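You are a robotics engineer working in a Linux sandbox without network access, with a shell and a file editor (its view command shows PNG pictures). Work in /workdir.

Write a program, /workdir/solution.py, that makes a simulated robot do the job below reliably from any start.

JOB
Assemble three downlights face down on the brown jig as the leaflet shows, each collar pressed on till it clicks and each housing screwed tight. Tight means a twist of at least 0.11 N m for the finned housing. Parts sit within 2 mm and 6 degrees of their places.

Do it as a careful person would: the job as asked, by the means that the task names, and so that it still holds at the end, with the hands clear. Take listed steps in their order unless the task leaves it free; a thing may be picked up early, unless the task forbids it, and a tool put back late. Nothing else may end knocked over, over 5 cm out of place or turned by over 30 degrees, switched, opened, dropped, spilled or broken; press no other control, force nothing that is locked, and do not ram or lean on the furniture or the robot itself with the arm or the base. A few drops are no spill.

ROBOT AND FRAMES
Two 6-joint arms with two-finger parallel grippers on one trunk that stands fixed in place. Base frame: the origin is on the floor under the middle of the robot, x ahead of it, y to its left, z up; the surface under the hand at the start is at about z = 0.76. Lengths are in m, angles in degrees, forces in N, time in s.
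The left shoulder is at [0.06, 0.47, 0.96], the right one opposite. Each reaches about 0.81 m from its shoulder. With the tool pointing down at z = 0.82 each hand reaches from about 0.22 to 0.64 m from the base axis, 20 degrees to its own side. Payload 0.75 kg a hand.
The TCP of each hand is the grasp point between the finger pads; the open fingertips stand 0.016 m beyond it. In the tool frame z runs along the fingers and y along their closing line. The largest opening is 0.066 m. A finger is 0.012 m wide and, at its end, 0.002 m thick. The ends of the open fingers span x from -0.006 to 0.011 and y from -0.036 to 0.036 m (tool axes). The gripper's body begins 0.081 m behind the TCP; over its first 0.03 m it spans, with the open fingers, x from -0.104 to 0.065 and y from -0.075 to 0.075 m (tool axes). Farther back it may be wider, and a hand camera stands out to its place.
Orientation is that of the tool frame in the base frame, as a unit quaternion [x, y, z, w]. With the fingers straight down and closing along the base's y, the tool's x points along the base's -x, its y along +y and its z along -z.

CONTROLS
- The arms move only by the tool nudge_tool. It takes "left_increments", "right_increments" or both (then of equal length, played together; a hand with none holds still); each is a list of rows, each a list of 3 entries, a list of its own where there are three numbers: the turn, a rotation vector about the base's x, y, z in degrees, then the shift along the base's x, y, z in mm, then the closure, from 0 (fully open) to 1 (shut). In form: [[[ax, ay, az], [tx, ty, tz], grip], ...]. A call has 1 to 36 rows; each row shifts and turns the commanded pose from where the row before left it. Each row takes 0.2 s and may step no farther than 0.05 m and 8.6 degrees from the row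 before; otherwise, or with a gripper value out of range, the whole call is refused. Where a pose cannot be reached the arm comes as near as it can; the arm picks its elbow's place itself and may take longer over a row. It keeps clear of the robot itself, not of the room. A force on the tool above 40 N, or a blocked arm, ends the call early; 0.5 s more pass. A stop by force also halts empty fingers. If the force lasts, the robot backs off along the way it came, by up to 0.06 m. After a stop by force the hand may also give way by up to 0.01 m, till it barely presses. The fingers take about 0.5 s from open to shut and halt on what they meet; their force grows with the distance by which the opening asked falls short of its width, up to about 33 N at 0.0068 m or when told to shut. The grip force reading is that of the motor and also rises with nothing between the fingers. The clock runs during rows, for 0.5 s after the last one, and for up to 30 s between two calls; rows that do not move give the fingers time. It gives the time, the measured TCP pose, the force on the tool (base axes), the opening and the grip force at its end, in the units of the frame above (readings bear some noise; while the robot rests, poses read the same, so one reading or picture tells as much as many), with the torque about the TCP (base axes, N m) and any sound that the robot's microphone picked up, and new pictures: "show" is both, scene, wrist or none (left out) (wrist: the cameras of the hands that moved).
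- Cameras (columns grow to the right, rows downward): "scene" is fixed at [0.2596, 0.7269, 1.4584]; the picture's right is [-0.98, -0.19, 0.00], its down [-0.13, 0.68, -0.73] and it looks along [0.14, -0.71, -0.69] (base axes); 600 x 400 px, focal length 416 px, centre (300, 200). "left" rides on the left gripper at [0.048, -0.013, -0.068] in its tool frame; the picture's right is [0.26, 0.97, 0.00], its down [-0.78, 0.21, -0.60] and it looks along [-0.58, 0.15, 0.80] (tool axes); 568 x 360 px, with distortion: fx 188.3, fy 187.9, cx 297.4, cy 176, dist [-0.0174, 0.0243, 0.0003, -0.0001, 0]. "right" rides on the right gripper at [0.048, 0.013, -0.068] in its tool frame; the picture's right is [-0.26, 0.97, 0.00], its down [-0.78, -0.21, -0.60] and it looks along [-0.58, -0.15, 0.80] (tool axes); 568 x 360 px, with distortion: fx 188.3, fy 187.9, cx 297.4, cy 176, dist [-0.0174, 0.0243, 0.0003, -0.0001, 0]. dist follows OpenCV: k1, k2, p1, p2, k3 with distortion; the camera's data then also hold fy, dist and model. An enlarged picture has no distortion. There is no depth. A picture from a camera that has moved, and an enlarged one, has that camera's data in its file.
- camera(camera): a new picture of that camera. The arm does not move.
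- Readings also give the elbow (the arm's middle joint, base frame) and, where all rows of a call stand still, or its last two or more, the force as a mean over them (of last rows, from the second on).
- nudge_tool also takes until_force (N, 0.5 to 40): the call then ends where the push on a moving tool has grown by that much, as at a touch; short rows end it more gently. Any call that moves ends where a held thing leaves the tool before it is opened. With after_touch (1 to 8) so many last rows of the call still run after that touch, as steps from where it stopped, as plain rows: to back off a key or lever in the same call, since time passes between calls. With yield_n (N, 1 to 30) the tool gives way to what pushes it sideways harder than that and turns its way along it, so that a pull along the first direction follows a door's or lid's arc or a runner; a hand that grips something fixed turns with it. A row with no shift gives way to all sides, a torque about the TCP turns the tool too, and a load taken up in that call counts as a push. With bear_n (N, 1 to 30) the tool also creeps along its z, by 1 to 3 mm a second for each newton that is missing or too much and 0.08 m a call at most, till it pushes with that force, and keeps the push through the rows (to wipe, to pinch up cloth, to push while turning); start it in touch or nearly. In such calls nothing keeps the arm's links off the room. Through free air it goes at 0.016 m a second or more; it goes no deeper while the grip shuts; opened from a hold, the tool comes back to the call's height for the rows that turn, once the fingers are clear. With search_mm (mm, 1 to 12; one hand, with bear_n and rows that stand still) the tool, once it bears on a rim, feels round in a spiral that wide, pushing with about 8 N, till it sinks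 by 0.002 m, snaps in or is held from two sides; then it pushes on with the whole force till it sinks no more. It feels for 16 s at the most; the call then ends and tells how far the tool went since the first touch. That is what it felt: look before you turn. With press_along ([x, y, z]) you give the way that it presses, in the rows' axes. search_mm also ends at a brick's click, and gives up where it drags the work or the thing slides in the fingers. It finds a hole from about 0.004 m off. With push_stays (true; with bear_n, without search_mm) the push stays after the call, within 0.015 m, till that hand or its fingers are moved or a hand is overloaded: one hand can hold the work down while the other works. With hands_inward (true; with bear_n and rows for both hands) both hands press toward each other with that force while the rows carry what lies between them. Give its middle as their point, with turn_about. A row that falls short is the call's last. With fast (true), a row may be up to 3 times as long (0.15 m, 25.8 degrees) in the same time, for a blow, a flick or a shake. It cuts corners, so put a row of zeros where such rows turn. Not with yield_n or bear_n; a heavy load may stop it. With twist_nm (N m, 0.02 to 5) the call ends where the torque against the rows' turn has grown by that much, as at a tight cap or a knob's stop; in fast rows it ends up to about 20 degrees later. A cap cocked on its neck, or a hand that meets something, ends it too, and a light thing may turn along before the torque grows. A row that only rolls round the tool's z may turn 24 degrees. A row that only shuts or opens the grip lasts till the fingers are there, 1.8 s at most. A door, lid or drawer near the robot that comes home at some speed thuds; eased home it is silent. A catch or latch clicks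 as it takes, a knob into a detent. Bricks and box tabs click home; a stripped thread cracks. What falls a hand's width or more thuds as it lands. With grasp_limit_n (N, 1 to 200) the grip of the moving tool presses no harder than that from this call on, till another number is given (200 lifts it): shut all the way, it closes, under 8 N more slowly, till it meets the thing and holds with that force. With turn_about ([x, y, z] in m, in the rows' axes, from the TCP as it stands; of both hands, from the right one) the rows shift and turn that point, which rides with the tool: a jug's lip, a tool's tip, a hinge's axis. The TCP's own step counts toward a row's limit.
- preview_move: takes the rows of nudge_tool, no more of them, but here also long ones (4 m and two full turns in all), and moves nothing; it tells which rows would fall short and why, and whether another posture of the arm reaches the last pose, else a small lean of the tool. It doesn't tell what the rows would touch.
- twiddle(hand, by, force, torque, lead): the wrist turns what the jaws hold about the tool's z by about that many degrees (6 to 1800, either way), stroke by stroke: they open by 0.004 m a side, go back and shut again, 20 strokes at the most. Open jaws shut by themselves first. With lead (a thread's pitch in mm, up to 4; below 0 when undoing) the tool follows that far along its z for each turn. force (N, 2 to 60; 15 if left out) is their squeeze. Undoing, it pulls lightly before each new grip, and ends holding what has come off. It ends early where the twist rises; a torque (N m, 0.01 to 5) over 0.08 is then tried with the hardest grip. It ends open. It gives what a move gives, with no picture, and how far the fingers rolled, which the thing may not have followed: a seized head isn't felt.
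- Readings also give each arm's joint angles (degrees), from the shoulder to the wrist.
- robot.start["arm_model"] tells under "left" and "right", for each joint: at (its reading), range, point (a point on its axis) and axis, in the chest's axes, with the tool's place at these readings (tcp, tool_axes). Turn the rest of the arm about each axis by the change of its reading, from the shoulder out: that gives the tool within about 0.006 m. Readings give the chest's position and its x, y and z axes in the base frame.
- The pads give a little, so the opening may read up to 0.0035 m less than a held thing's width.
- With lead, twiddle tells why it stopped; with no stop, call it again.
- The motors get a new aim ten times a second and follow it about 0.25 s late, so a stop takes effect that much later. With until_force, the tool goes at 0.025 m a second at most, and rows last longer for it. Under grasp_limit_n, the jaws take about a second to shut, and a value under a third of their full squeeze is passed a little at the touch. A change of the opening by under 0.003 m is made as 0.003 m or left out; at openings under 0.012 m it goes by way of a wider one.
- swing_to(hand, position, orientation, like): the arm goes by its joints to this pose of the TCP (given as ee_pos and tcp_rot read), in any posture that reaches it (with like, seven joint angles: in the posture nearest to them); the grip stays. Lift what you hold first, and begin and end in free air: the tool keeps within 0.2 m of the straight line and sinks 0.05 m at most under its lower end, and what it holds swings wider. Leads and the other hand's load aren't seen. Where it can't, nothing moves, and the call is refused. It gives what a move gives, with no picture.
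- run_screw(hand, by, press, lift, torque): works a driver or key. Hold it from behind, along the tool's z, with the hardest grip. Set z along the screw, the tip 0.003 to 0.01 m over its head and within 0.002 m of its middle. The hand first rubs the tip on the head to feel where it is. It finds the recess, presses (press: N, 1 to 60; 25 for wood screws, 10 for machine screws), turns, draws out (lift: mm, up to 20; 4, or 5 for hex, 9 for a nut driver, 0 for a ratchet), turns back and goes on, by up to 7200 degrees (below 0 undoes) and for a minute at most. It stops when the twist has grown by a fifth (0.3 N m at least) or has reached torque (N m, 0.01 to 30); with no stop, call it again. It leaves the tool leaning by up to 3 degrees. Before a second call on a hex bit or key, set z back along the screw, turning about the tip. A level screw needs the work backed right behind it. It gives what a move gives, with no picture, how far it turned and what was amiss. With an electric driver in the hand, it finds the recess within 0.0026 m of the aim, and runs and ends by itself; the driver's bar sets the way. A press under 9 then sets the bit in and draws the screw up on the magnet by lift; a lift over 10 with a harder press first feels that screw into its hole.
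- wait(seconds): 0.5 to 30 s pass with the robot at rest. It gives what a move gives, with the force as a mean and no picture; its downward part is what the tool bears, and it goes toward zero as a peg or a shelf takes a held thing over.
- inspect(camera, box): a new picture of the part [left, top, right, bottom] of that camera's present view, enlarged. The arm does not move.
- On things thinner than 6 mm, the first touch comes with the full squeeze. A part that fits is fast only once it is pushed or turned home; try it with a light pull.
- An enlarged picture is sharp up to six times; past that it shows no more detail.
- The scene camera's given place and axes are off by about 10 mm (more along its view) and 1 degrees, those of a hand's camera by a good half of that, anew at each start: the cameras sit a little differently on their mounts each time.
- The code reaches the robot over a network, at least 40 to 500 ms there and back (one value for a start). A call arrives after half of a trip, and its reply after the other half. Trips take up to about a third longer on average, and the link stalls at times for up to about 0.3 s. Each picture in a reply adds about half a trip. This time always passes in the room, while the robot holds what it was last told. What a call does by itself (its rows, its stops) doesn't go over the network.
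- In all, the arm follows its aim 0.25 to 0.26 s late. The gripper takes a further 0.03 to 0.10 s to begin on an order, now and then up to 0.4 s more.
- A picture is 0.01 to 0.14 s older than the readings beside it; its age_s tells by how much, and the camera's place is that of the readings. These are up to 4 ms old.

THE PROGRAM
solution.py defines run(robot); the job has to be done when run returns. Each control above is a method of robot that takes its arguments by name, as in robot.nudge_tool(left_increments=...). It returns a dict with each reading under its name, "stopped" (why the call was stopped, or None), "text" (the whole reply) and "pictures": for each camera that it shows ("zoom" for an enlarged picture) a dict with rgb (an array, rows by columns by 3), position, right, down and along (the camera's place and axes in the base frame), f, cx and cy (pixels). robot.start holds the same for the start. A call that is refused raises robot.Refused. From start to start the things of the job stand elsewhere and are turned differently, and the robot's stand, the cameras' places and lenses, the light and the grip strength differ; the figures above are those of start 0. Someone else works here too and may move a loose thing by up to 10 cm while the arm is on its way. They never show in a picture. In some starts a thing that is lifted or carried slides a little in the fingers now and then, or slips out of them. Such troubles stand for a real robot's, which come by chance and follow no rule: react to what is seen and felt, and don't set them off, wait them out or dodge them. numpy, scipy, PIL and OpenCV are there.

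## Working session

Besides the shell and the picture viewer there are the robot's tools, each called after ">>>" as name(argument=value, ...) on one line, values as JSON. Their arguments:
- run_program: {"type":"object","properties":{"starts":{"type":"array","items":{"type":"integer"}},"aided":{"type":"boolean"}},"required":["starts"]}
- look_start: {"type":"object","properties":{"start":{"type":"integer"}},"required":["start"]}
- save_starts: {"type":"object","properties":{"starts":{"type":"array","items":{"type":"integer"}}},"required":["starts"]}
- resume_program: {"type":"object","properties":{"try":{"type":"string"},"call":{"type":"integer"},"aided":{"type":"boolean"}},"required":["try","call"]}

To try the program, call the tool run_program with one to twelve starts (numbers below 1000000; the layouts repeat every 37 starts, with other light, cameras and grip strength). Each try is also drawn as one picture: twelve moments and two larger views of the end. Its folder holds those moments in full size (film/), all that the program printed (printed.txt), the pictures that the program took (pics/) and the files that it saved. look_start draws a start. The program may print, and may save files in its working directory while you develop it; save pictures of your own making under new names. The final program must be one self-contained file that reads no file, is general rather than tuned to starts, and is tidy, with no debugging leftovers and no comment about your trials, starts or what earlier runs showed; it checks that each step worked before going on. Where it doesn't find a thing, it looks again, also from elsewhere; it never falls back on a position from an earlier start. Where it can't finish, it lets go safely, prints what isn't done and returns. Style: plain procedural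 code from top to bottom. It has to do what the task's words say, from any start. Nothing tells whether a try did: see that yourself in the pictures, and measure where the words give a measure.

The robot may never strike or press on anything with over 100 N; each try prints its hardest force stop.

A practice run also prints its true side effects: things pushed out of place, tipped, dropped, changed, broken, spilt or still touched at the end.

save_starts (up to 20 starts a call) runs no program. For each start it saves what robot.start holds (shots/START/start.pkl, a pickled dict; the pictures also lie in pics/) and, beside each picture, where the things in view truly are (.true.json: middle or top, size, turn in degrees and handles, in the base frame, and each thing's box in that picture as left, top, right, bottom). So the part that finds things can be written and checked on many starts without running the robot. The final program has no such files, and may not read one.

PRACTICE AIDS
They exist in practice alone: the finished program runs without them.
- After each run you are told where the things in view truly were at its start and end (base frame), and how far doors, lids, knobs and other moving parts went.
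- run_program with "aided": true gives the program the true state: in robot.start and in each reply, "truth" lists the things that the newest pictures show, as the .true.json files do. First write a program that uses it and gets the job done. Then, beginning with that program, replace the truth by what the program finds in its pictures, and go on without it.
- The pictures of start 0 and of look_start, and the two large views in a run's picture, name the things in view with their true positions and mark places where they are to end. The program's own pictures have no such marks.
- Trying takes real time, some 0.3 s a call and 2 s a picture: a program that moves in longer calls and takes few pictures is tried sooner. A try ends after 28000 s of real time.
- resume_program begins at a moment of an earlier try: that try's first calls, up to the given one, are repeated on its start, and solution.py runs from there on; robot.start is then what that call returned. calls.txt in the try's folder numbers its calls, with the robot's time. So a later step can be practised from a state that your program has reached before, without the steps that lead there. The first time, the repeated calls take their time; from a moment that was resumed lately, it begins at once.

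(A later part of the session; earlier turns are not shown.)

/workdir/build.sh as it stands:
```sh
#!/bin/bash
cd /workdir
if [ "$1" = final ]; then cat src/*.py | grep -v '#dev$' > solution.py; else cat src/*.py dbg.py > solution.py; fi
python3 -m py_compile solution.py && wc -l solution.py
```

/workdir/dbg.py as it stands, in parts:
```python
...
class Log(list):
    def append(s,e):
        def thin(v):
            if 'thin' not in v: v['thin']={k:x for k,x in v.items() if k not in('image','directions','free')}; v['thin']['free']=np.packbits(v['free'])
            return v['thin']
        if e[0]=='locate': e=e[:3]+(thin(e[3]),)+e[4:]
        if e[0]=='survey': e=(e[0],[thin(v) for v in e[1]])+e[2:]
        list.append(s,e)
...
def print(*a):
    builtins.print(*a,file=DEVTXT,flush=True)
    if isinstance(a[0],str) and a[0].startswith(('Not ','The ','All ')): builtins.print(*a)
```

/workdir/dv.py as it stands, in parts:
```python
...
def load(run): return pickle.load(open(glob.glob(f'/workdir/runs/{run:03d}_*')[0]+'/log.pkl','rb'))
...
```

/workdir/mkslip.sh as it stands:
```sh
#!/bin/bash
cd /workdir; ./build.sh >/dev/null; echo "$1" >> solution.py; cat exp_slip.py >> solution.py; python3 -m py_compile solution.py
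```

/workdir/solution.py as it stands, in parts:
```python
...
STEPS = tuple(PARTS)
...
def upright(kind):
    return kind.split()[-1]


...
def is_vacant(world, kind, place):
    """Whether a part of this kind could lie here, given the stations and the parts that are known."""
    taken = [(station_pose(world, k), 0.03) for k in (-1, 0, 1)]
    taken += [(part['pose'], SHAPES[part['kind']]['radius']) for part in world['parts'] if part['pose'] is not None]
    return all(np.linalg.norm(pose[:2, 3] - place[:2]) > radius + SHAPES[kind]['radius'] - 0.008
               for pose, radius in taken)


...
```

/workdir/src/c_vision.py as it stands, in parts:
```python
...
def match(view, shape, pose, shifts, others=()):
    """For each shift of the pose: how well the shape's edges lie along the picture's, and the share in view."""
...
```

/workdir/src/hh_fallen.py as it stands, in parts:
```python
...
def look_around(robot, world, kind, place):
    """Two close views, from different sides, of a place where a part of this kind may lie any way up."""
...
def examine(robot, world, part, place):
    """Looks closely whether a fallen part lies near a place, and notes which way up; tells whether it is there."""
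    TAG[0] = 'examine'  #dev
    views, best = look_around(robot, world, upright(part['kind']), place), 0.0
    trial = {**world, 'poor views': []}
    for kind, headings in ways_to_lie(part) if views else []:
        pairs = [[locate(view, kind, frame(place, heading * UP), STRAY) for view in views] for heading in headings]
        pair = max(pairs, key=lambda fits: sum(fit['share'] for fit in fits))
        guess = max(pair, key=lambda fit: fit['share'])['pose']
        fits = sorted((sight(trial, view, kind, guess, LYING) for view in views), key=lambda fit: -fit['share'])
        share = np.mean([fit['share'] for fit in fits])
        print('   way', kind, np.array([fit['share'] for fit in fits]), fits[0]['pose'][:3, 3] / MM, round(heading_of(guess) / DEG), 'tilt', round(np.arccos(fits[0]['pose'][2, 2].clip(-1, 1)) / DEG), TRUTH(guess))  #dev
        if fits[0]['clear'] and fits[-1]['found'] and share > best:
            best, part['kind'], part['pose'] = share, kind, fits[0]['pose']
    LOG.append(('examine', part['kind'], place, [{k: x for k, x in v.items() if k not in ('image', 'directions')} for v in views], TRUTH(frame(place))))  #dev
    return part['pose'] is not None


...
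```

>>> run_program(starts=[2008,2010,2011,2012], aided=true)

```text
start 2008: the program ran to its end; ended at 1580 s after 769 calls; force stops 0; side effects: none; picture: runs/071_start2008/film.png
truly, at the start (base frame, m): trim ring middle [0.333, 0.337, 0.766], turned 169.0 degrees; small bowl middle [0.35, 0.528, 0.773], turned 28.0 degrees; led module middle [0.316, -0.082, 0.765], turned -71.0 degrees; trim ring middle [0.331, 0.217, 0.766], turned -145.0 degrees; small bowl middle [0.336, 0.448, 0.773], turned -8.0 degrees; spot lens middle [0.259, 0.101, 0.765], turned 125.0 degrees; led module middle [0.503, -0.117, 0.765], turned -6.0 degrees; trim ring middle [0.53, 0.308, 0.766], turned -71.0 degrees; small bowl middle [0.434, 0.425, 0.773], turned 152.0 degrees; spot lens middle [0.313, 0.068, 0.765], turned 137.0 degrees; led module middle [0.617, -0.003, 0.765], turned 145.0 degrees; small collar middle [0.537, -0.313, 0.771], turned -78.0 degrees; finned housing middle [0.404, -0.359, 0.791], turned 105.0 degrees; small collar middle [0.38, -0.078, 0.771], turned -149.0 degrees; finned housing middle [0.358, -0.255, 0.791], turned -123.0 degrees; small collar middle [0.371, -0.013, 0.771], turned 10.0 degrees
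truly, at the end (base frame, m): trim ring middle [0.47, 0.075, 0.778], turned 91.0 degrees; small bowl middle [0.47, 0.19, 0.788], turned -15.0 degrees; trim ring middle [0.47, -0.039, 0.778], turned -89.0 degrees; small bowl middle [0.47, -0.039, 0.788], turned -89.0 degrees; led module middle [0.471, 0.075, 0.817], turned -26.0 degrees; trim ring middle [0.47, 0.19, 0.778], turned -89.0 degrees; small bowl middle [0.47, 0.075, 0.788], turned 123.0 degrees; spot lens middle [0.47, -0.039, 0.804], turned 130.0 degrees; finned housing middle [0.47, 0.19, 0.806], turned -5.0 degrees; small collar middle [0.47, -0.039, 0.805], turned -119.0 degrees; finned housing middle [0.47, -0.039, 0.806], turned 67.0 degrees; small collar middle [0.47, 0.075, 0.805], turned 9.0 degrees; finned housing middle [0.47, 0.075, 0.806], turned 124.0 degrees
The test lets fall a lens in insert [483. -36. 802.] t=497.9 call=286 cpu=77
The test lets fall a collar in travel [486. -55. 823.] t=577.6 call=329 cpu=90
The collar has slipped out of the fingers.
The upturned collar is being set upright.
The fallen collar is looked for.
The toppled collar is being set upright.
The toppled collar is being set upright.
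The verdict collar ready col(262,201,0-23,t0) t=804.4 call=405 cpu=196
The test lets fall a led in travel [354. -83. 804.] t=950.6 call=483 cpu=214
The led has slipped out of the fingers.
The verdict led ready mod(325,-86,0-9,t0) t=960.9 call=490 cpu=230
All three downlights are assembled.

start 2010: the program ran to its end; ended at 1559 s after 769 calls; force stops 0; side effects: none; picture: runs/071_start2010/film.png
truly, at the start (base frame, m): trim ring middle [0.355, 0.07, 0.766], turned 78.0 degrees; small bowl middle [0.352, 0.375, 0.773], turned -92.0 degrees; spot lens middle [0.468, 0.18, 0.765], turned -106.0 degrees; led module middle [0.342, -0.235, 0.765], turned 27.0 degrees; trim ring middle [0.414, 0.285, 0.766], turned -94.0 degrees; small bowl middle [0.463, 0.405, 0.773], turned -141.0 degrees; spot lens middle [0.325, -0.031, 0.765], turned 81.0 degrees; led module middle [0.569, -0.23, 0.765], turned 108.0 degrees; trim ring middle [0.532, 0.287, 0.766], turned -97.0 degrees; small bowl middle [0.262, 0.126, 0.773], turned 37.0 degrees; spot lens middle [0.345, -0.084, 0.765], turned 38.0 degrees; led module middle [0.326, -0.461, 0.765], turned -3.0 degrees; small collar middle [0.285, -0.301, 0.771], turned 161.0 degrees; finned housing middle [0.541, -0.331, 0.791], turned 3.0 degrees; small collar middle [0.406, -0.364, 0.771], turned 33.0 degrees; finned housing middle [0.575, -0.1, 0.791], turned -60.0 degrees
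truly, at the end (base frame, m): trim ring middle [0.47, 0.09, 0.778], turned 91.0 degrees; small bowl middle [0.47, -0.025, 0.788], turned 179.0 degrees; led module middle [0.47, -0.14, 0.817], turned 20.0 degrees; trim ring middle [0.47, -0.14, 0.778], turned -90.0 degrees; led module middle [0.47, -0.024, 0.817], turned 138.0 degrees; trim ring middle [0.47, -0.025, 0.778], turned -91.0 degrees; small bowl middle [0.47, -0.14, 0.788], turned 0.0 degrees; led module middle [0.47, 0.091, 0.817], turned 76.0 degrees; small collar middle [0.47, 0.09, 0.805], turned -158.0 degrees; finned housing middle [0.47, -0.025, 0.806], turned -147.0 degrees; small collar middle [0.47, -0.025, 0.805], turned 55.0 degrees; finned housing middle [0.47, 0.09, 0.806], turned 160.0 degrees; finned housing middle [0.47, -0.14, 0.806], turned -28.0 degrees; wide downlight housing middle [0.659, 0.572, 0.777], turned -90.0 degrees
The test lets fall a lens in travel [488. 115. 817.] t=428.4 call=244 cpu=85
The lens has slipped out of the fingers.
The toppled lens is being set upright.
The grip on the toppled lens has missed.
The fallen lens is looked for.
The verdict lens ready len(417,88,12-22,t0) t=541.7 call=278 cpu=177
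The test lets fall a led in travel [ 338. -235.  776.] t=878.5 call=470 cpu=207
The led has slipped out of the fingers.
The fallen led is looked for.
The verdict led ready mod(315,-244,0-9,t0) t=959.2 call=493 cpu=290
All three downlights are assembled.

start 2011: the program ran to its end; ended at 1887 s after 813 calls; force stops 0; side effects: none; picture: runs/071_start2011/film.png
truly, at the start (base frame, m): trim ring middle [0.351, 0.164, 0.766], turned -65.0 degrees; small bowl middle [0.313, 0.05, 0.773], turned 167.0 degrees; spot lens middle [0.455, 0.149, 0.765], turned 122.0 degrees; led module middle [0.623, -0.198, 0.765], turned -159.0 degrees; trim ring middle [0.445, 0.308, 0.766], turned 14.0 degrees; small bowl middle [0.421, 0.412, 0.773], turned -32.0 degrees; spot lens middle [0.319, -0.154, 0.765], turned -112.0 degrees; led module middle [0.38, -0.144, 0.765], turned -15.0 degrees; trim ring middle [0.569, 0.311, 0.766], turned -178.0 degrees; small bowl middle [0.661, 0.346, 0.773], turned 8.0 degrees; led module middle [0.49, -0.326, 0.765], turned -13.0 degrees; small collar middle [0.288, -0.493, 0.771], turned -177.0 degrees; finned housing middle [0.319, -0.36, 0.791], turned 142.0 degrees; small collar middle [0.391, -0.266, 0.771], turned 27.0 degrees; finned housing middle [0.743, -0.366, 0.791], turned 101.0 degrees; small collar middle [0.57, -0.301, 0.771], turned -149.0 degrees
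truly, at the end (base frame, m): trim ring middle [0.52, -0.19, 0.778], turned -89.0 degrees; small bowl middle [0.52, -0.19, 0.788], turned 137.0 degrees; trim ring middle [0.52, -0.075, 0.778], turned -90.0 degrees; small bowl middle [0.52, -0.075, 0.788], turned -110.0 degrees; led module middle [0.52, -0.074, 0.817], turned -10.0 degrees; trim ring middle [0.52, 0.04, 0.778], turned 90.0 degrees; small bowl middle [0.52, 0.04, 0.788], turned -26.0 degrees; finned housing middle [0.52, 0.04, 0.806], turned 23.0 degrees; finned housing middle [0.52, -0.19, 0.806], turned -18.0 degrees; small collar middle [0.52, -0.075, 0.805], turned -134.0 degrees; finned housing middle [0.52, -0.075, 0.806], turned -108.0 degrees; wide downlight housing middle [0.709, 0.522, 0.777], turned -90.0 degrees
The bowl is missing and is looked for.
The test lets fall a lens in travel [ 557. -109.  813.] t=610.5 call=306 cpu=93
The lens has slipped out of the fingers.
The toppled lens is being set upright.
The fallen lens is looked for.
The verdict lens ready len(563,-104,12-22,t0) t=719.8 call=335 cpu=170
The test lets fall a collar in travel [ 297. -262.  841.] t=875.7 call=413 cpu=181
The collar has slipped out of the fingers.
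The verdict collar ready col(304,-177,0-23,t0) t=887.1 call=420 cpu=197
The test lets fall a led in travel [ 458. -118.  825.] t=1041.4 call=489 cpu=211
The led has slipped out of the fingers.
The upturned led is being set upright.
The upturned led is being set upright.
The fallen led is looked for.
The verdict led ready mod(459,-106,12-21,t0) t=1181.6 call=520 cpu=330
All three downlights are assembled.

start 2012: the program ran to its end; ended at 1864 s after 851 calls; force stops 0; side effects: none; picture: runs/071_start2012/film.png
truly, at the start (base frame, m): trim ring middle [0.298, 0.217, 0.766], turned 32.0 degrees; small bowl middle [0.274, 0.045, 0.773], turned -67.0 degrees; led module middle [0.566, -0.288, 0.765], turned 162.0 degrees; trim ring middle [0.438, 0.209, 0.766], turned -2.0 degrees; small bowl middle [0.506, 0.491, 0.773], turned 131.0 degrees; spot lens middle [0.28, -0.2, 0.765], turned -15.0 degrees; led module middle [0.552, -0.022, 0.765], turned 47.0 degrees; trim ring middle [0.323, 0.43, 0.766], turned 147.0 degrees; small bowl middle [0.495, 0.394, 0.773], turned 10.0 degrees; led module middle [0.428, -0.303, 0.765], turned 88.0 degrees; small collar middle [0.364, -0.303, 0.771], turned -105.0 degrees; finned housing middle [0.331, -0.381, 0.791], turned 119.0 degrees; small collar middle [0.5, -0.265, 0.771], turned 58.0 degrees; finned housing middle [0.476, -0.367, 0.791], turned 170.0 degrees; small collar middle [0.344, -0.219, 0.771], turned 93.0 degrees; finned housing middle [0.724, -0.293, 0.791], turned -100.0 degrees
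truly, at the end (base frame, m): trim ring middle [0.47, -0.025, 0.778], turned -89.0 degrees; small bowl middle [0.47, -0.14, 0.788], turned -101.0 degrees; led module middle [0.471, -0.14, 0.817], turned 176.0 degrees; trim ring middle [0.47, -0.14, 0.778], turned -91.0 degrees; spot lens middle [0.47, -0.14, 0.804], turned -30.0 degrees; trim ring middle [0.471, 0.09, 0.778], turned 90.0 degrees; small bowl middle [0.47, 0.09, 0.788], turned -21.0 degrees; led module middle [0.469, -0.026, 0.817], turned 99.0 degrees; small collar middle [0.47, -0.14, 0.805], turned -93.0 degrees; finned housing middle [0.471, 0.09, 0.806], turned -1.0 degrees; small collar middle [0.47, -0.025, 0.805], turned 80.0 degrees; finned housing middle [0.47, -0.025, 0.806], turned 22.0 degrees; small collar middle [0.47, 0.09, 0.805], turned 131.0 degrees; finned housing middle [0.47, -0.14, 0.806], turned 149.0 degrees; wide downlight housing middle [0.659, 0.572, 0.777], turned -90.0 degrees
The test lets fall a lens in travel [ 287. -186.  791.] t=438.8 call=242 cpu=81
The lens has slipped out of the fingers.
The fallen lens is looked for.
The verdict lens ready len(280,-201,0-10,t0) t=518.5 call=265 cpu=152
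The test lets fall a lens in travel [455. 154. 810.] t=582.2 call=295 cpu=158
The lens has slipped out of the fingers.
The fallen lens is looked for.
The upturned lens is being set upright.
The toppled lens is being set upright.
The toppled lens is being set upright.
The verdict lens ready len(261,-48,0-10,t0) t=777.3 call=365 cpu=248
The test lets fall a collar in travel [ 448. -167.  817.] t=900.1 call=419 cpu=269
The collar has slipped out of the fingers.
The upturned collar is being set upright.
The upturned collar is being set upright.
The fallen collar is looked for.
The verdict collar ready col(419,-185,12-35,t0) t=1022.3 call=450 cpu=383
All three downlights are assembled.
```

```bash
cd /workdir; cat > z2.py <<'E'
import re,glob
for f in sorted(glob.glob('runs/06[6-9]_*/dev.txt')+glob.glob('runs/07[01]_*/dev.txt')):
    ways=[]
    for l in open(f):
        m=re.match(r'   way (.*?) \[(.*?)\] \[(.*?)\] (\S+) tilt (\d+) ?(.*)',l)
        if m: ways.append((m[1],[float(x) for x in m[2].split()],m[3],m[5],m[6]))
        elif re.match(r'The (toppled|upturned).* is being',l) and ways:
            k=l[4:l.index(' is')]
            w=[w for w in ways if w[0]==k][-1]
            short={'lens':'len','led':'mod','collar':'col','housing':'hou'}[k.split()[1]]
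            t=re.findall(short+r'\([^)]*\)',w[4])
            print(f[5:18],k,w[1],'z',w[2].split()[2],'tilt',w[3],t or 'FALSE', 'seat' if 'rin' in w[4] else '')
            ways=[]
E
python3 z2.py
```

```text
067_start1015 upturned housing [0.89, 0.83] z 760.03 tilt 1 ['hou(291,-193,0-62,t180,y114)'] 
067_start1015 toppled housing [0.9, 0.82] z 759.93 tilt 0 ['hou(334,115,-13-68,t92,y176)'] 
067_start1015 toppled housing [0.81, 0.66] z 759.54 tilt 0 ['hou(262,-158,-12-68,t92,y167)'] 
067_start1015 upturned led [0.91, 0.88] z 759.4 tilt 0 ['mod(260,94,0-9,t180)'] 
067_start1015 toppled led [0.77, 0.68] z 758.99 tilt 1 ['mod(261,-117,-3-33,t90)'] 
067_start1015 toppled led [0.66, 0.64] z 759.69 tilt 0 ['mod(262,93,-3-33,t90)'] 
067_start1015 toppled led [0.78, 0.65] z 759.01 tilt 1 ['mod(260,-114,-3-33,t90)'] 
067_start1015 toppled led [0.82, 0.62] z 759.73 tilt 1 ['mod(335,77,-3-33,t90)'] 
067_start1015 upturned collar [0.78, 0.73] z 758.18 tilt 0 ['col(353,124,0-23,t180)'] 
067_start1015 toppled collar [0.7, 0.69] z 759.05 tilt 0 ['col(263,-153,-5-42,t90)'] 
067_start1015 toppled collar [0.69, 0.51] z 759.48 tilt 0 ['col(262,72,-5-42,t90)'] 
068_start2002 toppled housing [0.68, 0.68] z 764.27 tilt 0 FALSE 
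069_start2002 upturned led [0.62, 0.56] z 808.67 tilt 0 FALSE seat
069_start2002 upturned led [0.63, 0.55] z 808.59 tilt 0 FALSE seat
069_start2002 upturned led [0.71, 0.62] z 759.49 tilt 0 ['mod(542,-33,0-9,t180)'] 
070_start2008 upturned collar [0.65, 0.54] z 788.44 tilt 10 FALSE seat
070_start2008 upturned collar [0.78, 0.7] z 759.74 tilt 22 ['col(467,-119,-5-31,t162)'] 
070_start2008 upturned collar [0.91, 0.78] z 758.42 tilt 0 ['col(276,-200,0-23,t180)'] 
071_start2008 upturned collar [0.66, 0.51] z 788.32 tilt 13 FALSE seat
071_start2008 toppled collar [0.59, 0.54] z 761.54 tilt 0 ['col(491,-159,-4-42,t90)'] 
071_start2010 toppled lens [0.52, 0.41] z 798.04 tilt 0 FALSE seat
071_start2011 toppled lens [0.59, 0.56] z 798.29 tilt 0 FALSE seat
071_start2011 upturned led [0.61, 0.51] z 809.9 tilt 0 FALSE seat
071_start2011 upturned led [0.59, 0.53] z 809.96 tilt 0 FALSE seat
071_start2012 upturned lens [0.67, 0.51] z 759.66 tilt 0 ['len(418,183,0-10,t180)'] 
071_start2012 upturned collar [0.69, 0.68] z 794.52 tilt 0 FALSE seat
071_start2012 upturned collar [0.71, 0.69] z 794.41 tilt 0 FALSE seat
```

```bash
cd /workdir; python3 - <<'E'
p='src/hh_fallen.py'; s=open(p).read()
s=s.replace('''    """Looks closely whether a fallen part lies near a place, and notes which way up; tells whether it is there."""
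    TAG[0] = 'examine'  #dev
    views, best = look_around(robot, world, upright(part['kind']), place), 0.0
    trial = {**world, 'poor views': []}
''','''    """Looks closely whether a fallen part lies near a place, and notes which way up; tells whether it is there.

    The rims of other things resemble a part that lies the wrong way, so among them only an upright one counts.
    """
    TAG[0] = 'examine'  #dev
    views, best = look_around(robot, world, upright(part['kind']), place), 0.0
    trial, vacant = {**world, 'poor views': []}, is_vacant(world, upright(part['kind']), place)
''')
s=s.replace('''            best, part['kind'], part['pose'] = share, kind, fits[0]['pose']
''','''            best, part['kind'], part['pose'] = share, kind, fits[0]['pose'] if vacant or kind in STEPS else None
''')
open(p,'w').write(s)
E
./build.sh final; awk 'length>120{print FILENAME": "FNR": "length}' solution.py; python3 -m pyflakes solution.py 2>&1 | head; python3 - <<'E'
import ast,re
src=open('/workdir/solution.py').read(); t=ast.parse(src)
names=[n.name for n in t.body if isinstance(n,ast.FunctionDef)]
for n in t.body:
    if isinstance(n,ast.Assign):
        for x in ast.walk(n.targets[0]):
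            if isinstance(x,ast.Name): names.append(x.id)
print([n for n in names if len(re.findall(r'\b'+n+r'\b',src))<2])
print([n.name for n in t.body if isinstance(n,ast.FunctionDef) and not ast.get_docstring(n)])
E
./mkslip.sh "SEED=2; KINDS=STEPS; P_TRAVEL=0.14; P_INSERT=0.07"
```

```text
1814 solution.py
python3.13: No module named pyflakes
['run']
['inverse', 'apply', 'shifted', 'unit', 'wrap', 'heading_of', 'levelled', 'about_y', 'about_z', 'turned', 'upright', 'edge_normals', 'set_fingers', 'station_pose', 'box_points', 'grip_opening', 'loose_parts', 'station_outline', 'lose', 'rise_clear', 'is_gripped', 'is_toppled', 'is_upturned', 'is_ready', 'run']
```

>>> run_program(starts=[2013,2014,2015,2016], aided=true)

```text
start 2013: the program ran to its end; ended at 1532 s after 774 calls; force stops 0; side effects: none; picture: runs/072_start2013/film.png
truly, at the start (base frame, m): trim ring middle [0.289, 0.279, 0.766], turned 74.0 degrees; small bowl middle [0.296, 0.081, 0.773], turned 134.0 degrees; trim ring middle [0.412, 0.255, 0.766], turned -102.0 degrees; small bowl middle [0.425, 0.366, 0.773], turned -161.0 degrees; spot lens middle [0.382, 0.054, 0.765], turned -64.0 degrees; led module middle [0.367, -0.06, 0.765], turned 172.0 degrees; trim ring middle [0.562, 0.266, 0.766], turned -89.0 degrees; small bowl middle [0.573, 0.383, 0.773], turned -26.0 degrees; spot lens middle [0.327, -0.159, 0.765], turned -34.0 degrees; led module middle [0.43, -0.274, 0.765], turned -158.0 degrees; small collar middle [0.549, -0.166, 0.771], turned -20.0 degrees; finned housing middle [0.289, -0.4, 0.791], turned 50.0 degrees; small collar middle [0.595, -0.317, 0.771], turned 66.0 degrees; finned housing middle [0.388, -0.356, 0.791], turned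 -172.0 degrees; small collar middle [0.499, -0.25, 0.771], turned -84.0 degrees; finned housing middle [0.636, -0.139, 0.791], turned -79.0 degrees
truly, at the end (base frame, m): trim ring middle [0.47, -0.14, 0.778], turned 91.0 degrees; small bowl middle [0.47, 0.09, 0.788], turned 99.0 degrees; trim ring middle [0.47, 0.091, 0.778], turned -91.0 degrees; small bowl middle [0.47, -0.024, 0.788], turned -142.0 degrees; led module middle [0.469, -0.141, 0.817], turned 161.0 degrees; trim ring middle [0.47, -0.024, 0.778], turned -89.0 degrees; small bowl middle [0.47, -0.14, 0.788], turned -107.0 degrees; spot lens middle [0.469, -0.14, 0.804], turned -44.0 degrees; led module middle [0.47, -0.025, 0.817], turned -130.0 degrees; finned housing middle [0.47, 0.091, 0.806], turned -52.0 degrees; finned housing middle [0.47, -0.024, 0.806], turned 49.0 degrees; small collar middle [0.47, -0.024, 0.805], turned -56.0 degrees; finned housing middle [0.47, -0.14, 0.806], turned 82.0 degrees; wide downlight housing middle [0.659, 0.572, 0.777], turned -90.0 degrees
The test lets fall a ring in insert [473.  78. 785.] t=194.1 call=108 cpu=60
The test lets fall a bowl in travel [394.  77. 796.] t=313.3 call=174 cpu=74
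The bowl has slipped out of the fingers.
The fallen bowl is looked for.
The bowl is being set upright.
The verdict bowl ready bow(259,-51,0-26,t0) t=395.6 call=218 cpu=84
The test lets fall a bowl in travel [262. -67. 778.] t=473.9 call=260 cpu=91
The bowl has slipped out of the fingers.
The fallen bowl is looked for.
The verdict bowl ready bow(260,-55,0-26,t0) t=512.5 call=283 cpu=96
The test lets fall a collar in travel [ 501. -263.  790.] t=737.6 call=408 cpu=125
The collar has slipped out of the fingers.
The verdict collar ready col(498,-252,0-23,t0) t=748.2 call=415 cpu=141
The test lets fall a collar in travel [310. -81. 834.] t=827.3 call=451 cpu=146
The collar has slipped out of the fingers.
The verdict collar ready col(306,-65,0-23,t0) t=844.6 call=459 cpu=162
The test lets fall a led in insert [473. -38. 814.] t=963.5 call=516 cpu=176
All three downlights are assembled.

start 2014: the program ran to its end; ended at 1771 s after 774 calls; force stops 0; side effects: none; picture: runs/072_start2014/film.png
truly, at the start (base frame, m): trim ring middle [0.287, 0.285, 0.766], turned -2.0 degrees; small bowl middle [0.277, 0.446, 0.773], turned -34.0 degrees; spot lens middle [0.342, -0.076, 0.765], turned 160.0 degrees; led module middle [0.356, 0.0, 0.765], turned -42.0 degrees; trim ring middle [0.408, 0.257, 0.766], turned -103.0 degrees; small bowl middle [0.417, 0.363, 0.773], turned -85.0 degrees; led module middle [0.311, -0.447, 0.765], turned 128.0 degrees; trim ring middle [0.545, 0.23, 0.766], turned 89.0 degrees; small bowl middle [0.429, 0.435, 0.773], turned 77.0 degrees; spot lens middle [0.266, 0.152, 0.765], turned -67.0 degrees; led module middle [0.402, -0.354, 0.765], turned 43.0 degrees; small collar middle [0.302, -0.32, 0.771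], turned 126.0 degrees; finned housing middle [0.291, -0.208, 0.791], turned -145.0 degrees; small collar middle [0.367, -0.289, 0.771], turned -174.0 degrees; finned housing middle [0.585, -0.266, 0.791], turned -126.0 degrees; small collar middle [0.506, -0.259, 0.771], turned -4.0 degrees
truly, at the end (base frame, m): trim ring middle [0.47, -0.14, 0.778], turned -90.0 degrees; small bowl middle [0.47, -0.025, 0.788], turned -94.0 degrees; spot lens middle [0.469, -0.14, 0.804], turned 147.0 degrees; led module middle [0.471, 0.09, 0.817], turned -21.0 degrees; trim ring middle [0.47, 0.091, 0.778], turned -91.0 degrees; small bowl middle [0.47, 0.09, 0.788], turned -104.0 degrees; trim ring middle [0.47, -0.025, 0.778], turned 90.0 degrees; small bowl middle [0.47, -0.14, 0.788], turned 4.0 degrees; spot lens middle [0.47, 0.09, 0.804], turned -46.0 degrees; finned housing middle [0.47, 0.091, 0.806], turned 64.0 degrees; small collar middle [0.47, -0.14, 0.805], turned -167.0 degrees; finned housing middle [0.47, -0.025, 0.806], turned 84.0 degrees; small collar middle [0.47, -0.025, 0.805], turned 17.0 degrees; finned housing middle [0.47, -0.14, 0.806], turned -125.0 degrees; wide downlight housing middle [0.659, 0.572, 0.777], turned -90.0 degrees
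The test lets fall a ring in travel [260.   3. 784.] t=235.0 call=120 cpu=65
The ring has slipped out of the fingers.
The verdict ring ready rin(260,10,0-13,t0,y-31) t=243.0 call=125 cpu=65
The test lets fall a bowl in travel [358. 187. 819.] t=439.9 call=222 cpu=83
The bowl has slipped out of the fingers.
The fallen bowl is looked for.
The verdict bowl ready bow(365,193,0-26,t0) t=481.8 call=245 cpu=88
The test lets fall a collar in travel [ 505. -266.  826.] t=696.2 call=352 cpu=119
The collar has slipped out of the fingers.
The verdict collar ready col(498,-254,0-23,t0) t=707.4 call=359 cpu=136
The test lets fall a housing in travel [306. -33. 834.] t=1176.1 call=572 cpu=163
The housing has slipped out of the fingers.
The fallen housing is looked for.
The verdict housing ready hou(306,-26,0-62,t0,y-135) t=1269.1 call=593 cpu=247
The test lets fall a housing in travel [ 627. -254.  836.] t=1493.3 call=678 cpu=253
The housing has slipped out of the fingers.
The fallen housing is looked for.
The verdict housing ready  t=1574.2 call=697 cpu=322
All three downlights are assembled.

start 2015: the program ran to its end; ended at 1700 s after 781 calls; force stops 0; side effects: none; picture: runs/072_start2015/film.png
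truly, at the start (base frame, m): trim ring middle [0.293, 0.285, 0.766], turned -90.0 degrees; small bowl middle [0.296, 0.471, 0.773], turned -84.0 degrees; led module middle [0.573, -0.215, 0.765], turned -122.0 degrees; trim ring middle [0.414, 0.263, 0.766], turned -74.0 degrees; small bowl middle [0.295, 0.381, 0.773], turned 43.0 degrees; led module middle [0.239, 0.092, 0.765], turned 72.0 degrees; trim ring middle [0.537, 0.246, 0.766], turned -85.0 degrees; small bowl middle [0.442, 0.418, 0.773], turned 30.0 degrees; led module middle [0.374, -0.212, 0.765], turned 158.0 degrees; small collar middle [0.252, -0.174, 0.771], turned 17.0 degrees; finned housing middle [0.302, -0.387, 0.791], turned 96.0 degrees; small collar middle [0.477, -0.354, 0.771], turned 43.0 degrees; finned housing middle [0.394, -0.309, 0.791], turned -80.0 degrees; small collar middle [0.522, -0.271, 0.771], turned 173.0 degrees; finned housing middle [0.653, -0.311, 0.791], turned 1.0 degrees
truly, at the end (base frame, m): trim ring middle [0.47, -0.026, 0.778], turned -90.0 degrees; small bowl middle [0.47, -0.025, 0.788], turned 154.0 degrees; led module middle [0.47, -0.025, 0.817], turned -103.0 degrees; trim ring middle [0.47, 0.091, 0.778], turned -89.0 degrees; small bowl middle [0.47, -0.14, 0.788], turned -9.0 degrees; led module middle [0.471, 0.09, 0.817], turned 95.0 degrees; trim ring middle [0.47, -0.14, 0.778], turned -90.0 degrees; small bowl middle [0.47, 0.09, 0.788], turned 1.0 degrees; led module middle [0.47, -0.14, 0.817], turned 154.0 degrees; small collar middle [0.47, 0.09, 0.805], turned 38.0 degrees; finned housing middle [0.47, 0.091, 0.806], turned -23.0 degrees; small collar middle [0.47, -0.025, 0.805], turned 69.0 degrees; finned housing middle [0.47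, -0.14, 0.806], turned 111.0 degrees; small collar middle [0.47, -0.14, 0.805], turned -170.0 degrees; finned housing middle [0.47, -0.026, 0.806], turned -149.0 degrees; wide downlight housing middle [0.659, 0.572, 0.777], turned -90.0 degrees
The test lets fall a lens in travel [587. 121. 822.] t=562.6 call=290 cpu=107
The lens has slipped out of the fingers.
The fallen lens is looked for.
The verdict lens ready len(572,112,0-10,t0) t=629.5 call=311 cpu=170
The test lets fall a collar in insert [485. -16. 812.] t=778.1 call=384 cpu=185
The collar has slipped out of the fingers.
The verdict collar ready rin(471,-25,12-25,t0,y-90) bow(470,-25,15-41,t0) len(470,-25,38-49,t0) col(470,-26,35-58,t0) t=785.6 call=389 cpu=200
The test lets fall a led in travel [294. 103. 811.] t=972.9 call=481 cpu=217
The led has slipped out of the fingers.
The fallen led is looked for.
The verdict led ready mod(281,94,0-9,t0) t=1059.1 call=504 cpu=305
The test lets fall a housing in insert [ 484. -133.  818.] t=1517.1 call=705 cpu=322
The housing has slipped out of the fingers.
The verdict housing ready rin(471,-140,12-25,t0,y-90) bow(470,-140,15-41,t0) col(470,-140,34-57,t0) hou(471,-140,19-81,t0,y-69) mod(471,-140,52-61,t0) t=1524.7 call=710 cpu=339
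All three downlights are assembled.

start 2016: the program ran to its end; ended at 1945 s after 951 calls; force stops 0; side effects: dl housing1 is still touched; picture: runs/072_start2016/film.png
truly, at the start (base frame, m): trim ring middle [0.419, 0.065, 0.766], turned 120.0 degrees; small bowl middle [0.31, 0.242, 0.773], turned 137.0 degrees; led module middle [0.33, -0.083, 0.765], turned -137.0 degrees; trim ring middle [0.421, 0.235, 0.766], turned 124.0 degrees; small bowl middle [0.656, 0.318, 0.773], turned 18.0 degrees; spot lens middle [0.315, 0.032, 0.765], turned -95.0 degrees; led module middle [0.429, -0.152, 0.765], turned 12.0 degrees; trim ring middle [0.559, 0.197, 0.766], turned -110.0 degrees; small bowl middle [0.426, 0.38, 0.773], turned 113.0 degrees; led module middle [0.579, -0.475, 0.765], turned -53.0 degrees; small collar middle [0.325, -0.281, 0.771], turned 81.0 degrees; finned housing middle [0.326, -0.179, 0.791], turned -119.0 degrees; small collar middle [0.515, -0.338, 0.771], turned 141.0 degrees; finned housing middle [0.63, -0.301, 0.791], turned 84.0 degrees; small collar middle [0.64, -0.199, 0.771], turned 167.0 degrees; finned housing middle [0.713, -0.367, 0.791], turned 169.0 degrees
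truly, at the end (base frame, m): trim ring middle [0.521, 0.04, 0.778], turned 90.0 degrees; small bowl middle [0.52, -0.075, 0.788], turned 106.0 degrees; led module middle [0.521, 0.039, 0.817], turned -117.0 degrees; trim ring middle [0.521, -0.19, 0.778], turned 90.0 degrees; small bowl middle [0.52, 0.04, 0.788], turned -11.0 degrees; spot lens middle [0.52, -0.19, 0.804], turned -125.0 degrees; led module middle [0.52, -0.075, 0.817], turned 28.0 degrees; trim ring middle [0.52, -0.075, 0.778], turned -91.0 degrees; small bowl middle [0.52, -0.19, 0.788], turned 43.0 degrees; led module middle [0.521, -0.191, 0.817], turned -23.0 degrees; small collar middle [0.52, 0.04, 0.805], turned 93.0 degrees; finned housing middle [0.114, 0.077, 0.167], turned 125.0 degrees; small collar middle [0.52, -0.19, 0.805], turned 162.0 degrees; finned housing middle [0.52, -0.075, 0.806], turned -67.0 degrees; finned housing middle [0.713, -0.367, 0.791], turned 169.0 degrees; wide downlight housing middle [0.709, 0.522, 0.777], turned -90.0 degrees
The test lets fall a ring in travel [ 463. -129.  797.] t=229.2 call=135 cpu=68
The ring has slipped out of the fingers.
The fallen ring is looked for.
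The verdict ring ready rin(460,-113,12-25,t0,y97) t=258.6 call=154 cpu=75
The test lets fall a ring in travel [388.  39. 790.] t=333.6 call=198 cpu=79
The ring has slipped out of the fingers.
The fallen ring is looked for.
The verdict ring ready rin(386,55,0-13,t0,y-100) t=380.9 call=222 cpu=85
The test lets fall a bowl in travel [615. 215. 786.] t=446.6 call=255 cpu=96
The bowl has slipped out of the fingers.
The fallen bowl is looked for.
The verdict bowl ready bow(613,230,0-26,t0) t=481.5 call=278 cpu=100
The test lets fall a bowl in travel [ 485. -176.  798.] t=560.5 call=322 cpu=110
The bowl has slipped out of the fingers.
The fallen bowl is looked for.
The verdict bowl ready bow(477,-154,12-38,t0) t=592.2 call=343 cpu=115
The test lets fall a collar in travel [ 454. -240.  815.] t=818.5 call=476 cpu=144
The collar has slipped out of the fingers.
The fallen collar is looked for.
The upturned collar is being set upright.
The upturned collar is being set upright.
The toppled collar is being set upright.
The verdict collar ready col(372,130,0-23,t0) t=1018.9 call=548 cpu=261
The test lets fall a collar in travel [ 559. -123.  815.] t=1133.6 call=609 cpu=268
The collar has slipped out of the fingers.
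The fallen collar is looked for.
The verdict collar ready col(554,-106,11-39,t5) t=1210.5 call=630 cpu=360
The test lets fall a housing in travel [311.  -3. 835.] t=1559.5 call=809 cpu=381
The housing has slipped out of the fingers.
The fallen housing is looked for.
The toppled housing is being set upright.
The fallen housing is looked for.
The verdict toppled housing NOT READY False t=1912.0 call=950 cpu=817
Not done: 2 of 3 of the kind "housing" not fitted.
```

```bash
cd /workdir; n=$(grep -n "lets fall a housing" runs/072_start2016/dev.txt | cut -d: -f1); sed -n "$n,+60p" runs/072_start2016/dev.txt | grep -v "examine\|POOR" | cut -c1-200 | head -40; python3 - <<'E'
import pickle,numpy as np
L=pickle.load(open('/workdir/runs/072_start2016/log.pkl','rb'))
last=None;k=0
for e in L:
    if e[0]=='truth':
        T=e[1]; T=T['things'] if isinstance(T,dict) else T; k+=1
        h=[(t['centre'],t['tilt'],t['yaw']) for t in T if t['name'].startswith('finned') and t['centre'][0]<0.45 and t['centre'][1]>-0.15]
        if h and h!=last and k>200: print(k,h); last=h
E
```

```text
The test lets fall a housing in travel [311.  -3. 835.] t=1559.5 call=809 cpu=381
The housing has slipped out of the fingers.
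   lost at 0.0428 [0.38 0.01 0.9 ] t=1560.3 call=810 cpu=381
   way housing [0.07 0.06] [379.6    3.34 760.26] 0 tilt 0 
   way toppled housing [0.42 0.25] [409.48  -0.44 761.91] 89 tilt 0 
   way upturned housing [0.12 0.09] [379.7    2.92 760.33] 1 tilt 0 
The fallen housing is looked for.
   lead 0.32 [478.66  65.1  772.  ]
   way housing [0.25 0.17] [475.68  61.28 772.48] 6 tilt 0 
   way toppled housing [0.67 0.47] [483.62  65.05 771.63] 90 tilt 0 
   way upturned housing [0.37 0.19] [479.39  57.1  771.27] 1 tilt 0 
The toppled housing is being set upright.
toppled housing [0.48 0.07 0.77] left 10.4 [-89. -90.  21.] [ 0.31 -0.12  0.76] t=1650.6 call=831 cpu=479
     fetch  toppled housing 0.42 [ 6.36  2.43 -1.31  0.08  0.13  0.28]
     fetch LOOSE toppled housing 0.47 [  0.21  -2.37   2.1  -18.59  13.67  -0.79]
     fetch  toppled housing 0.47 [ 1.55 -2.31  0.3  -0.02  0.03  0.14]
     fetch LOOSE toppled housing 0.48 [-3.16 -1.67  0.14  6.95  9.82 -0.49]
The fallen housing is looked for.
   lead 0.32 [603.43 -44.18 760.  ]
241 [([0.312, 0.012, 0.805], 1, -108.0)]
242 [([0.311, 0.011, 0.791], 0, -108.0)]
244 [([0.114, 0.077, 0.167], 90, 125.0)]
```

```bash
cd /workdir; ./build.sh final; cp solution.py old/final_c.py; cp -r src old/src_072; grep -n "dev\b\|TRUTH\|LOG\|TAG\|CLOCK\|truth\|open(" solution.py
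```

```text
1814 solution.py
```

>>> run_program(starts=[1040,1041,1042,1043,1044,1045])

```text
start 1040: the program ran to its end; ended at 1288 s after 662 calls; force stops 0; side effects: none; picture: runs/073_start1040/film.png
truly, at the start (base frame, m): trim ring middle [0.334, 0.187, 0.766], turned -79.0 degrees; small bowl middle [0.274, 0.279, 0.773], turned -99.0 degrees; led module middle [0.582, -0.058, 0.765], turned -96.0 degrees; trim ring middle [0.354, -0.053, 0.766], turned 70.0 degrees; small bowl middle [0.45, 0.215, 0.773], turned 48.0 degrees; led module middle [0.322, -0.402, 0.765], turned 86.0 degrees; trim ring middle [0.515, 0.119, 0.766], turned -92.0 degrees; small bowl middle [0.619, 0.331, 0.773], turned 116.0 degrees; led module middle [0.257, -0.073, 0.765], turned 112.0 degrees; small collar middle [0.259, -0.298, 0.771], turned 151.0 degrees; finned housing middle [0.349, -0.244, 0.791], turned 128.0 degrees; small collar middle [0.489, -0.442, 0.771], turned 167.0 degrees; finned housing middle [0.606, -0.442, 0.791], turned 43.0 degrees; small collar middle [0.629, -0.225, 0.771], turned -132.0 degrees; finned housing middle [0.29, -0.513, 0.791], turned -105.0 degrees; downlight leaflet middle [0.723, 0.047, 0.893], turned -92.0 degrees
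truly, at the end (base frame, m): trim ring middle [0.47, -0.24, 0.778], turned -89.0 degrees; small bowl middle [0.47, -0.126, 0.788], turned -142.0 degrees; trim ring middle [0.47, -0.126, 0.778], turned 91.0 degrees; small bowl middle [0.47, -0.24, 0.788], turned -16.0 degrees; trim ring middle [0.47, -0.01, 0.778], turned -90.0 degrees; small bowl middle [0.47, -0.01, 0.788], turned 80.0 degrees; finned housing middle [0.47, -0.24, 0.806], turned -61.0 degrees; finned housing middle [0.47, -0.01, 0.806], turned -87.0 degrees; finned housing middle [0.47, -0.126, 0.806], turned 126.0 degrees; wide downlight housing middle [0.659, 0.472, 0.777], turned -90.0 degrees
The ring is missing and is looked for.
All three downlights are assembled.

start 1041: the program ran to its end; ended at 1468 s after 745 calls; force stops 0; side effects: none; picture: runs/073_start1041/film.png
truly, at the start (base frame, m): trim ring middle [0.351, 0.099, 0.766], turned -58.0 degrees; small bowl middle [0.351, 0.314, 0.773], turned -14.0 degrees; spot lens middle [0.381, -0.066, 0.765], turned -168.0 degrees; led module middle [0.411, -0.209, 0.765], turned -65.0 degrees; trim ring middle [0.474, 0.195, 0.766], turned -90.0 degrees; small bowl middle [0.432, 0.381, 0.773], turned 126.0 degrees; led module middle [0.316, -0.353, 0.765], turned -43.0 degrees; trim ring middle [0.586, 0.134, 0.766], turned 109.0 degrees; small bowl middle [0.331, 0.208, 0.773], turned 10.0 degrees; led module middle [0.546, -0.45, 0.765], turned -27.0 degrees; small collar middle [0.42, -0.007, 0.771], turned -86.0 degrees; finned housing middle [0.326, -0.442, 0.791], turned 114.0 degrees; small collar middle [0.65, -0.338, 0.771], turned -45.0 degrees; finned housing middle [0.426, -0.427,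 0.791], turned 43.0 degrees; small collar middle [0.58, -0.333, 0.771], turned 147.0 degrees; finned housing middle [0.629, -0.444, 0.791], turned -110.0 degrees
truly, at the end (base frame, m): trim ring middle [0.52, -0.191, 0.778], turned -91.0 degrees; small bowl middle [0.52, -0.191, 0.788], turned -79.0 degrees; spot lens middle [0.52, -0.191, 0.804], turned 167.0 degrees; led module middle [0.52, -0.074, 0.817], turned -68.0 degrees; trim ring middle [0.519, 0.04, 0.778], turned -90.0 degrees; small bowl middle [0.52, 0.04, 0.788], turned 145.0 degrees; trim ring middle [0.52, -0.075, 0.778], turned 91.0 degrees; small bowl middle [0.52, -0.075, 0.788], turned -33.0 degrees; small collar middle [0.52, -0.075, 0.805], turned -99.0 degrees; finned housing middle [0.52, -0.191, 0.806], turned -48.0 degrees; finned housing middle [0.519, 0.04, 0.806], turned -67.0 degrees; small collar middle [0.52, -0.191, 0.805], turned 160.0 degrees; finned housing middle [0.52, -0.075, 0.806], turned 111.0 degrees; wide downlight housing middle [0.709, 0.522, 0.777], turned -90.0 degrees
The lens does not sit right and is fitted anew.
The lens does not go onto its seat and is put down for a new grip.
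All three downlights are assembled.

start 1042: the program ran to its end; ended at 1315 s after 711 calls; force stops 0; side effects: none; picture: runs/073_start1042/film.png
truly, at the start (base frame, m): trim ring middle [0.362, 0.223, 0.766], turned -92.0 degrees; small bowl middle [0.434, 0.025, 0.773], turned 127.0 degrees; spot lens middle [0.379, -0.041, 0.765], turned 85.0 degrees; led module middle [0.393, -0.226, 0.765], turned 174.0 degrees; trim ring middle [0.45, 0.188, 0.766], turned -92.0 degrees; small bowl middle [0.471, 0.327, 0.773], turned 135.0 degrees; led module middle [0.33, -0.504, 0.765], turned 152.0 degrees; trim ring middle [0.569, 0.138, 0.766], turned -177.0 degrees; small bowl middle [0.618, 0.37, 0.773], turned -75.0 degrees; led module middle [0.388, -0.467, 0.765], turned -62.0 degrees; small collar middle [0.529, -0.456, 0.771], turned -77.0 degrees; finned housing middle [0.354, -0.348, 0.791], turned -73.0 degrees; small collar middle [0.395, -0.167, 0.771], turned -123.0 degrees; finned housing middle [0.493, -0.373, 0.791], turned -97.0 degrees; small collar middle [0.68, -0.362, 0.771], turned 121.0 degrees; finned housing middle [0.669, -0.165, 0.791], turned 4.0 degrees
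truly, at the end (base frame, m): trim ring middle [0.52, -0.189, 0.778], turned -89.0 degrees; small bowl middle [0.52, -0.076, 0.788], turned 116.0 degrees; spot lens middle [0.52, -0.19, 0.804], turned 61.0 degrees; led module middle [0.52, -0.075, 0.817], turned -138.0 degrees; trim ring middle [0.52, 0.041, 0.778], turned -89.0 degrees; trim ring middle [0.52, -0.076, 0.778], turned 90.0 degrees; finned housing middle [0.52, 0.041, 0.806], turned 168.0 degrees; small collar middle [0.52, -0.19, 0.805], turned -135.0 degrees; finned housing middle [0.52, -0.076, 0.806], turned 113.0 degrees; finned housing middle [0.52, -0.189, 0.806], turned 155.0 degrees
All three downlights are assembled.

start 1043: the program ran to its end; ended at 1739 s after 767 calls; force stops 0; side effects: dl housing1 on the floor; picture: runs/073_start1043/film.png
truly, at the start (base frame, m): trim ring middle [0.342, -0.021, 0.766], turned 5.0 degrees; small bowl middle [0.394, 0.167, 0.773], turned -147.0 degrees; led module middle [0.665, -0.147, 0.765], turned 160.0 degrees; trim ring middle [0.437, 0.272, 0.766], turned 123.0 degrees; small bowl middle [0.522, 0.375, 0.773], turned 40.0 degrees; led module middle [0.409, 0.066, 0.765], turned 129.0 degrees; trim ring middle [0.569, 0.208, 0.766], turned -68.0 degrees; small bowl middle [0.422, 0.436, 0.773], turned -61.0 degrees; led module middle [0.436, -0.047, 0.765], turned -85.0 degrees; small collar middle [0.397, -0.256, 0.771], turned 127.0 degrees; finned housing middle [0.333, -0.483, 0.791], turned -130.0 degrees; small collar middle [0.508, -0.456, 0.771], turned -97.0 degrees; finned housing middle [0.522, -0.364, 0.791], turned 11.0 degrees; small collar middle [0.618, -0.286, 0.771], turned 98.0 degrees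; finned housing middle [0.719, -0.218, 0.791], turned 91.0 degrees
truly, at the end (base frame, m): trim ring middle [0.521, -0.19, 0.778], turned 90.0 degrees; small bowl middle [0.52, -0.191, 0.788], turned 161.0 degrees; trim ring middle [0.52, -0.075, 0.778], turned 91.0 degrees; led module middle [0.519, -0.074, 0.817], turned 109.0 degrees; trim ring middle [0.52, 0.04, 0.778], turned -90.0 degrees; led module middle [0.52, -0.191, 0.817], turned -65.0 degrees; small collar middle [0.52, -0.191, 0.805], turned 129.0 degrees; finned housing middle [1.093, 0.43, 0.028], turned -97.0 degrees; finned housing middle [0.52, -0.075, 0.806], turned -133.0 degrees; small collar middle [0.52, -0.075, 0.805], turned 121.0 degrees; finned housing middle [0.719, -0.218, 0.791], turned 91.0 degrees
The bowl is missing and is looked for.
The housing has slipped out of the fingers.
The fallen housing is looked for.
The toppled housing is being set upright.
The toppled housing is being set upright.
The toppled housing is being set upright.
The grip on the toppled housing has missed.
The toppled housing is being set upright.
The toppled housing is being set upright.
The grip on the toppled housing has missed.
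The toppled housing is being set upright.
The grip on the toppled housing has missed.
The toppled housing is being set upright.
The toppled housing is being set upright.
The grip on the toppled housing has missed.
The toppled housing is being set upright.
The grip on the toppled housing has missed.
The toppled housing is being set upright.
The grip on the toppled housing has missed.
The fallen housing is looked for.
The toppled housing is being set upright.
Not done: 2 of 3 of the kind "housing" not fitted.

start 1044: the program ran to its end; ended at 1431 s after 657 calls; force stops 0; side effects: none; picture: runs/073_start1044/film.png
truly, at the start (base frame, m): trim ring middle [0.303, 0.252, 0.766], turned 151.0 degrees; small bowl middle [0.58, 0.166, 0.773], turned -121.0 degrees; spot lens middle [0.35, -0.158, 0.765], turned -90.0 degrees; led module middle [0.244, -0.317, 0.765], turned -109.0 degrees; trim ring middle [0.418, -0.009, 0.766], turned 21.0 degrees; small bowl middle [0.263, 0.139, 0.773], turned -94.0 degrees; led module middle [0.37, -0.274, 0.765], turned 12.0 degrees; trim ring middle [0.456, 0.305, 0.766], turned -156.0 degrees; small bowl middle [0.575, -0.041, 0.773], turned 16.0 degrees; led module middle [0.276, -0.658, 0.765], turned 138.0 degrees; small collar middle [0.305, -0.246, 0.771], turned -27.0 degrees; finned housing middle [0.388, -0.637, 0.791], turned -55.0 degrees; small collar middle [0.452, -0.45, 0.771], turned -65.0 degrees; finned housing middle [0.342, -0.457, 0.791], turned 131.0 degrees; small collar middle [0.599, -0.282, 0.771], turned -104.0 degrees; finned housing middle [0.59, -0.404, 0.791], turned 173.0 degrees
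truly, at the end (base frame, m): trim ring middle [0.47, -0.111, 0.778], turned 91.0 degrees; small bowl middle [0.47, -0.11, 0.788], turned 166.0 degrees; spot lens middle [0.47, -0.225, 0.804], turned -112.0 degrees; trim ring middle [0.47, -0.34, 0.778], turned -91.0 degrees; small bowl middle [0.47, -0.225, 0.788], turned -146.0 degrees; led module middle [0.47, -0.225, 0.817], turned 11.0 degrees; trim ring middle [0.47, -0.225, 0.778], turned 91.0 degrees; small collar middle [0.47, -0.11, 0.805], turned -29.0 degrees; finned housing middle [0.47, -0.225, 0.806], turned -172.0 degrees; finned housing middle [0.47, -0.111, 0.806], turned -8.0 degrees; small collar middle [0.47, -0.34, 0.805], turned -111.0 degrees; finned housing middle [0.47, -0.34, 0.806], turned 2.0 degrees; LED test bulb middle [0.567, 0.599, 0.69], turned 0.0 degrees; wide downlight housing middle [0.659, 0.372, 0.777], turned -90.0 degrees; tape roll middle [0.65, 0.733, 0.786], turned -90.0 degrees
All three downlights are assembled.

start 1045: the program ran to its end; ended at 1449 s after 724 calls; force stops 0; side effects: none; picture: runs/073_start1045/film.png
truly, at the start (base frame, m): trim ring middle [0.283, 0.273, 0.766], turned 57.0 degrees; small bowl middle [0.313, 0.113, 0.773], turned -114.0 degrees; spot lens middle [0.297, 0.029, 0.765], turned 144.0 degrees; led module middle [0.544, -0.345, 0.765], turned 71.0 degrees; trim ring middle [0.4, 0.229, 0.766], turned -109.0 degrees; small bowl middle [0.506, 0.426, 0.773], turned 87.0 degrees; led module middle [0.254, -0.214, 0.765], turned 174.0 degrees; trim ring middle [0.513, 0.256, 0.766], turned -84.0 degrees; small bowl middle [0.358, 0.455, 0.773], turned 18.0 degrees; led module middle [0.337, -0.038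, 0.765], turned 55.0 degrees; small collar middle [0.405, -0.251, 0.771], turned -84.0 degrees; finned housing middle [0.338, -0.152, 0.791], turned 51.0 degrees; small collar middle [0.567, -0.145, 0.771], turned -9.0 degrees; finned housing middle [0.593, -0.228, 0.791], turned -35.0 degrees; small collar middle [0.504, -0.263, 0.771], turned -15.0 degrees; finned housing middle [0.396, -0.334, 0.791], turned -111.0 degrees
truly, at the end (base frame, m): trim ring middle [0.47, -0.025, 0.778], turned 91.0 degrees; small bowl middle [0.47, -0.14, 0.788], turned -146.0 degrees; spot lens middle [0.47, -0.14, 0.804], turned 114.0 degrees; trim ring middle [0.47, -0.141, 0.778], turned -89.0 degrees; trim ring middle [0.47, 0.09, 0.778], turned -89.0 degrees; small bowl middle [0.47, 0.09, 0.788], turned -22.0 degrees; led module middle [0.47, -0.14, 0.817], turned 33.0 degrees; finned housing middle [0.47, -0.025, 0.806], turned -127.0 degrees; small collar middle [0.47, 0.09, 0.805], turned 71.0 degrees; finned housing middle [0.47, -0.141, 0.806], turned 166.0 degrees; small collar middle [0.47, -0.14, 0.805], turned -17.0 degrees; finned housing middle [0.47, 0.09, 0.806], turned 149.0 degrees; wide downlight housing middle [0.659, 0.572, 0.777], turned -90.0 degrees
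The ring is missing and is looked for.
The lens does not go onto its seat and is put down for a new grip.
All three downlights are assembled.
```

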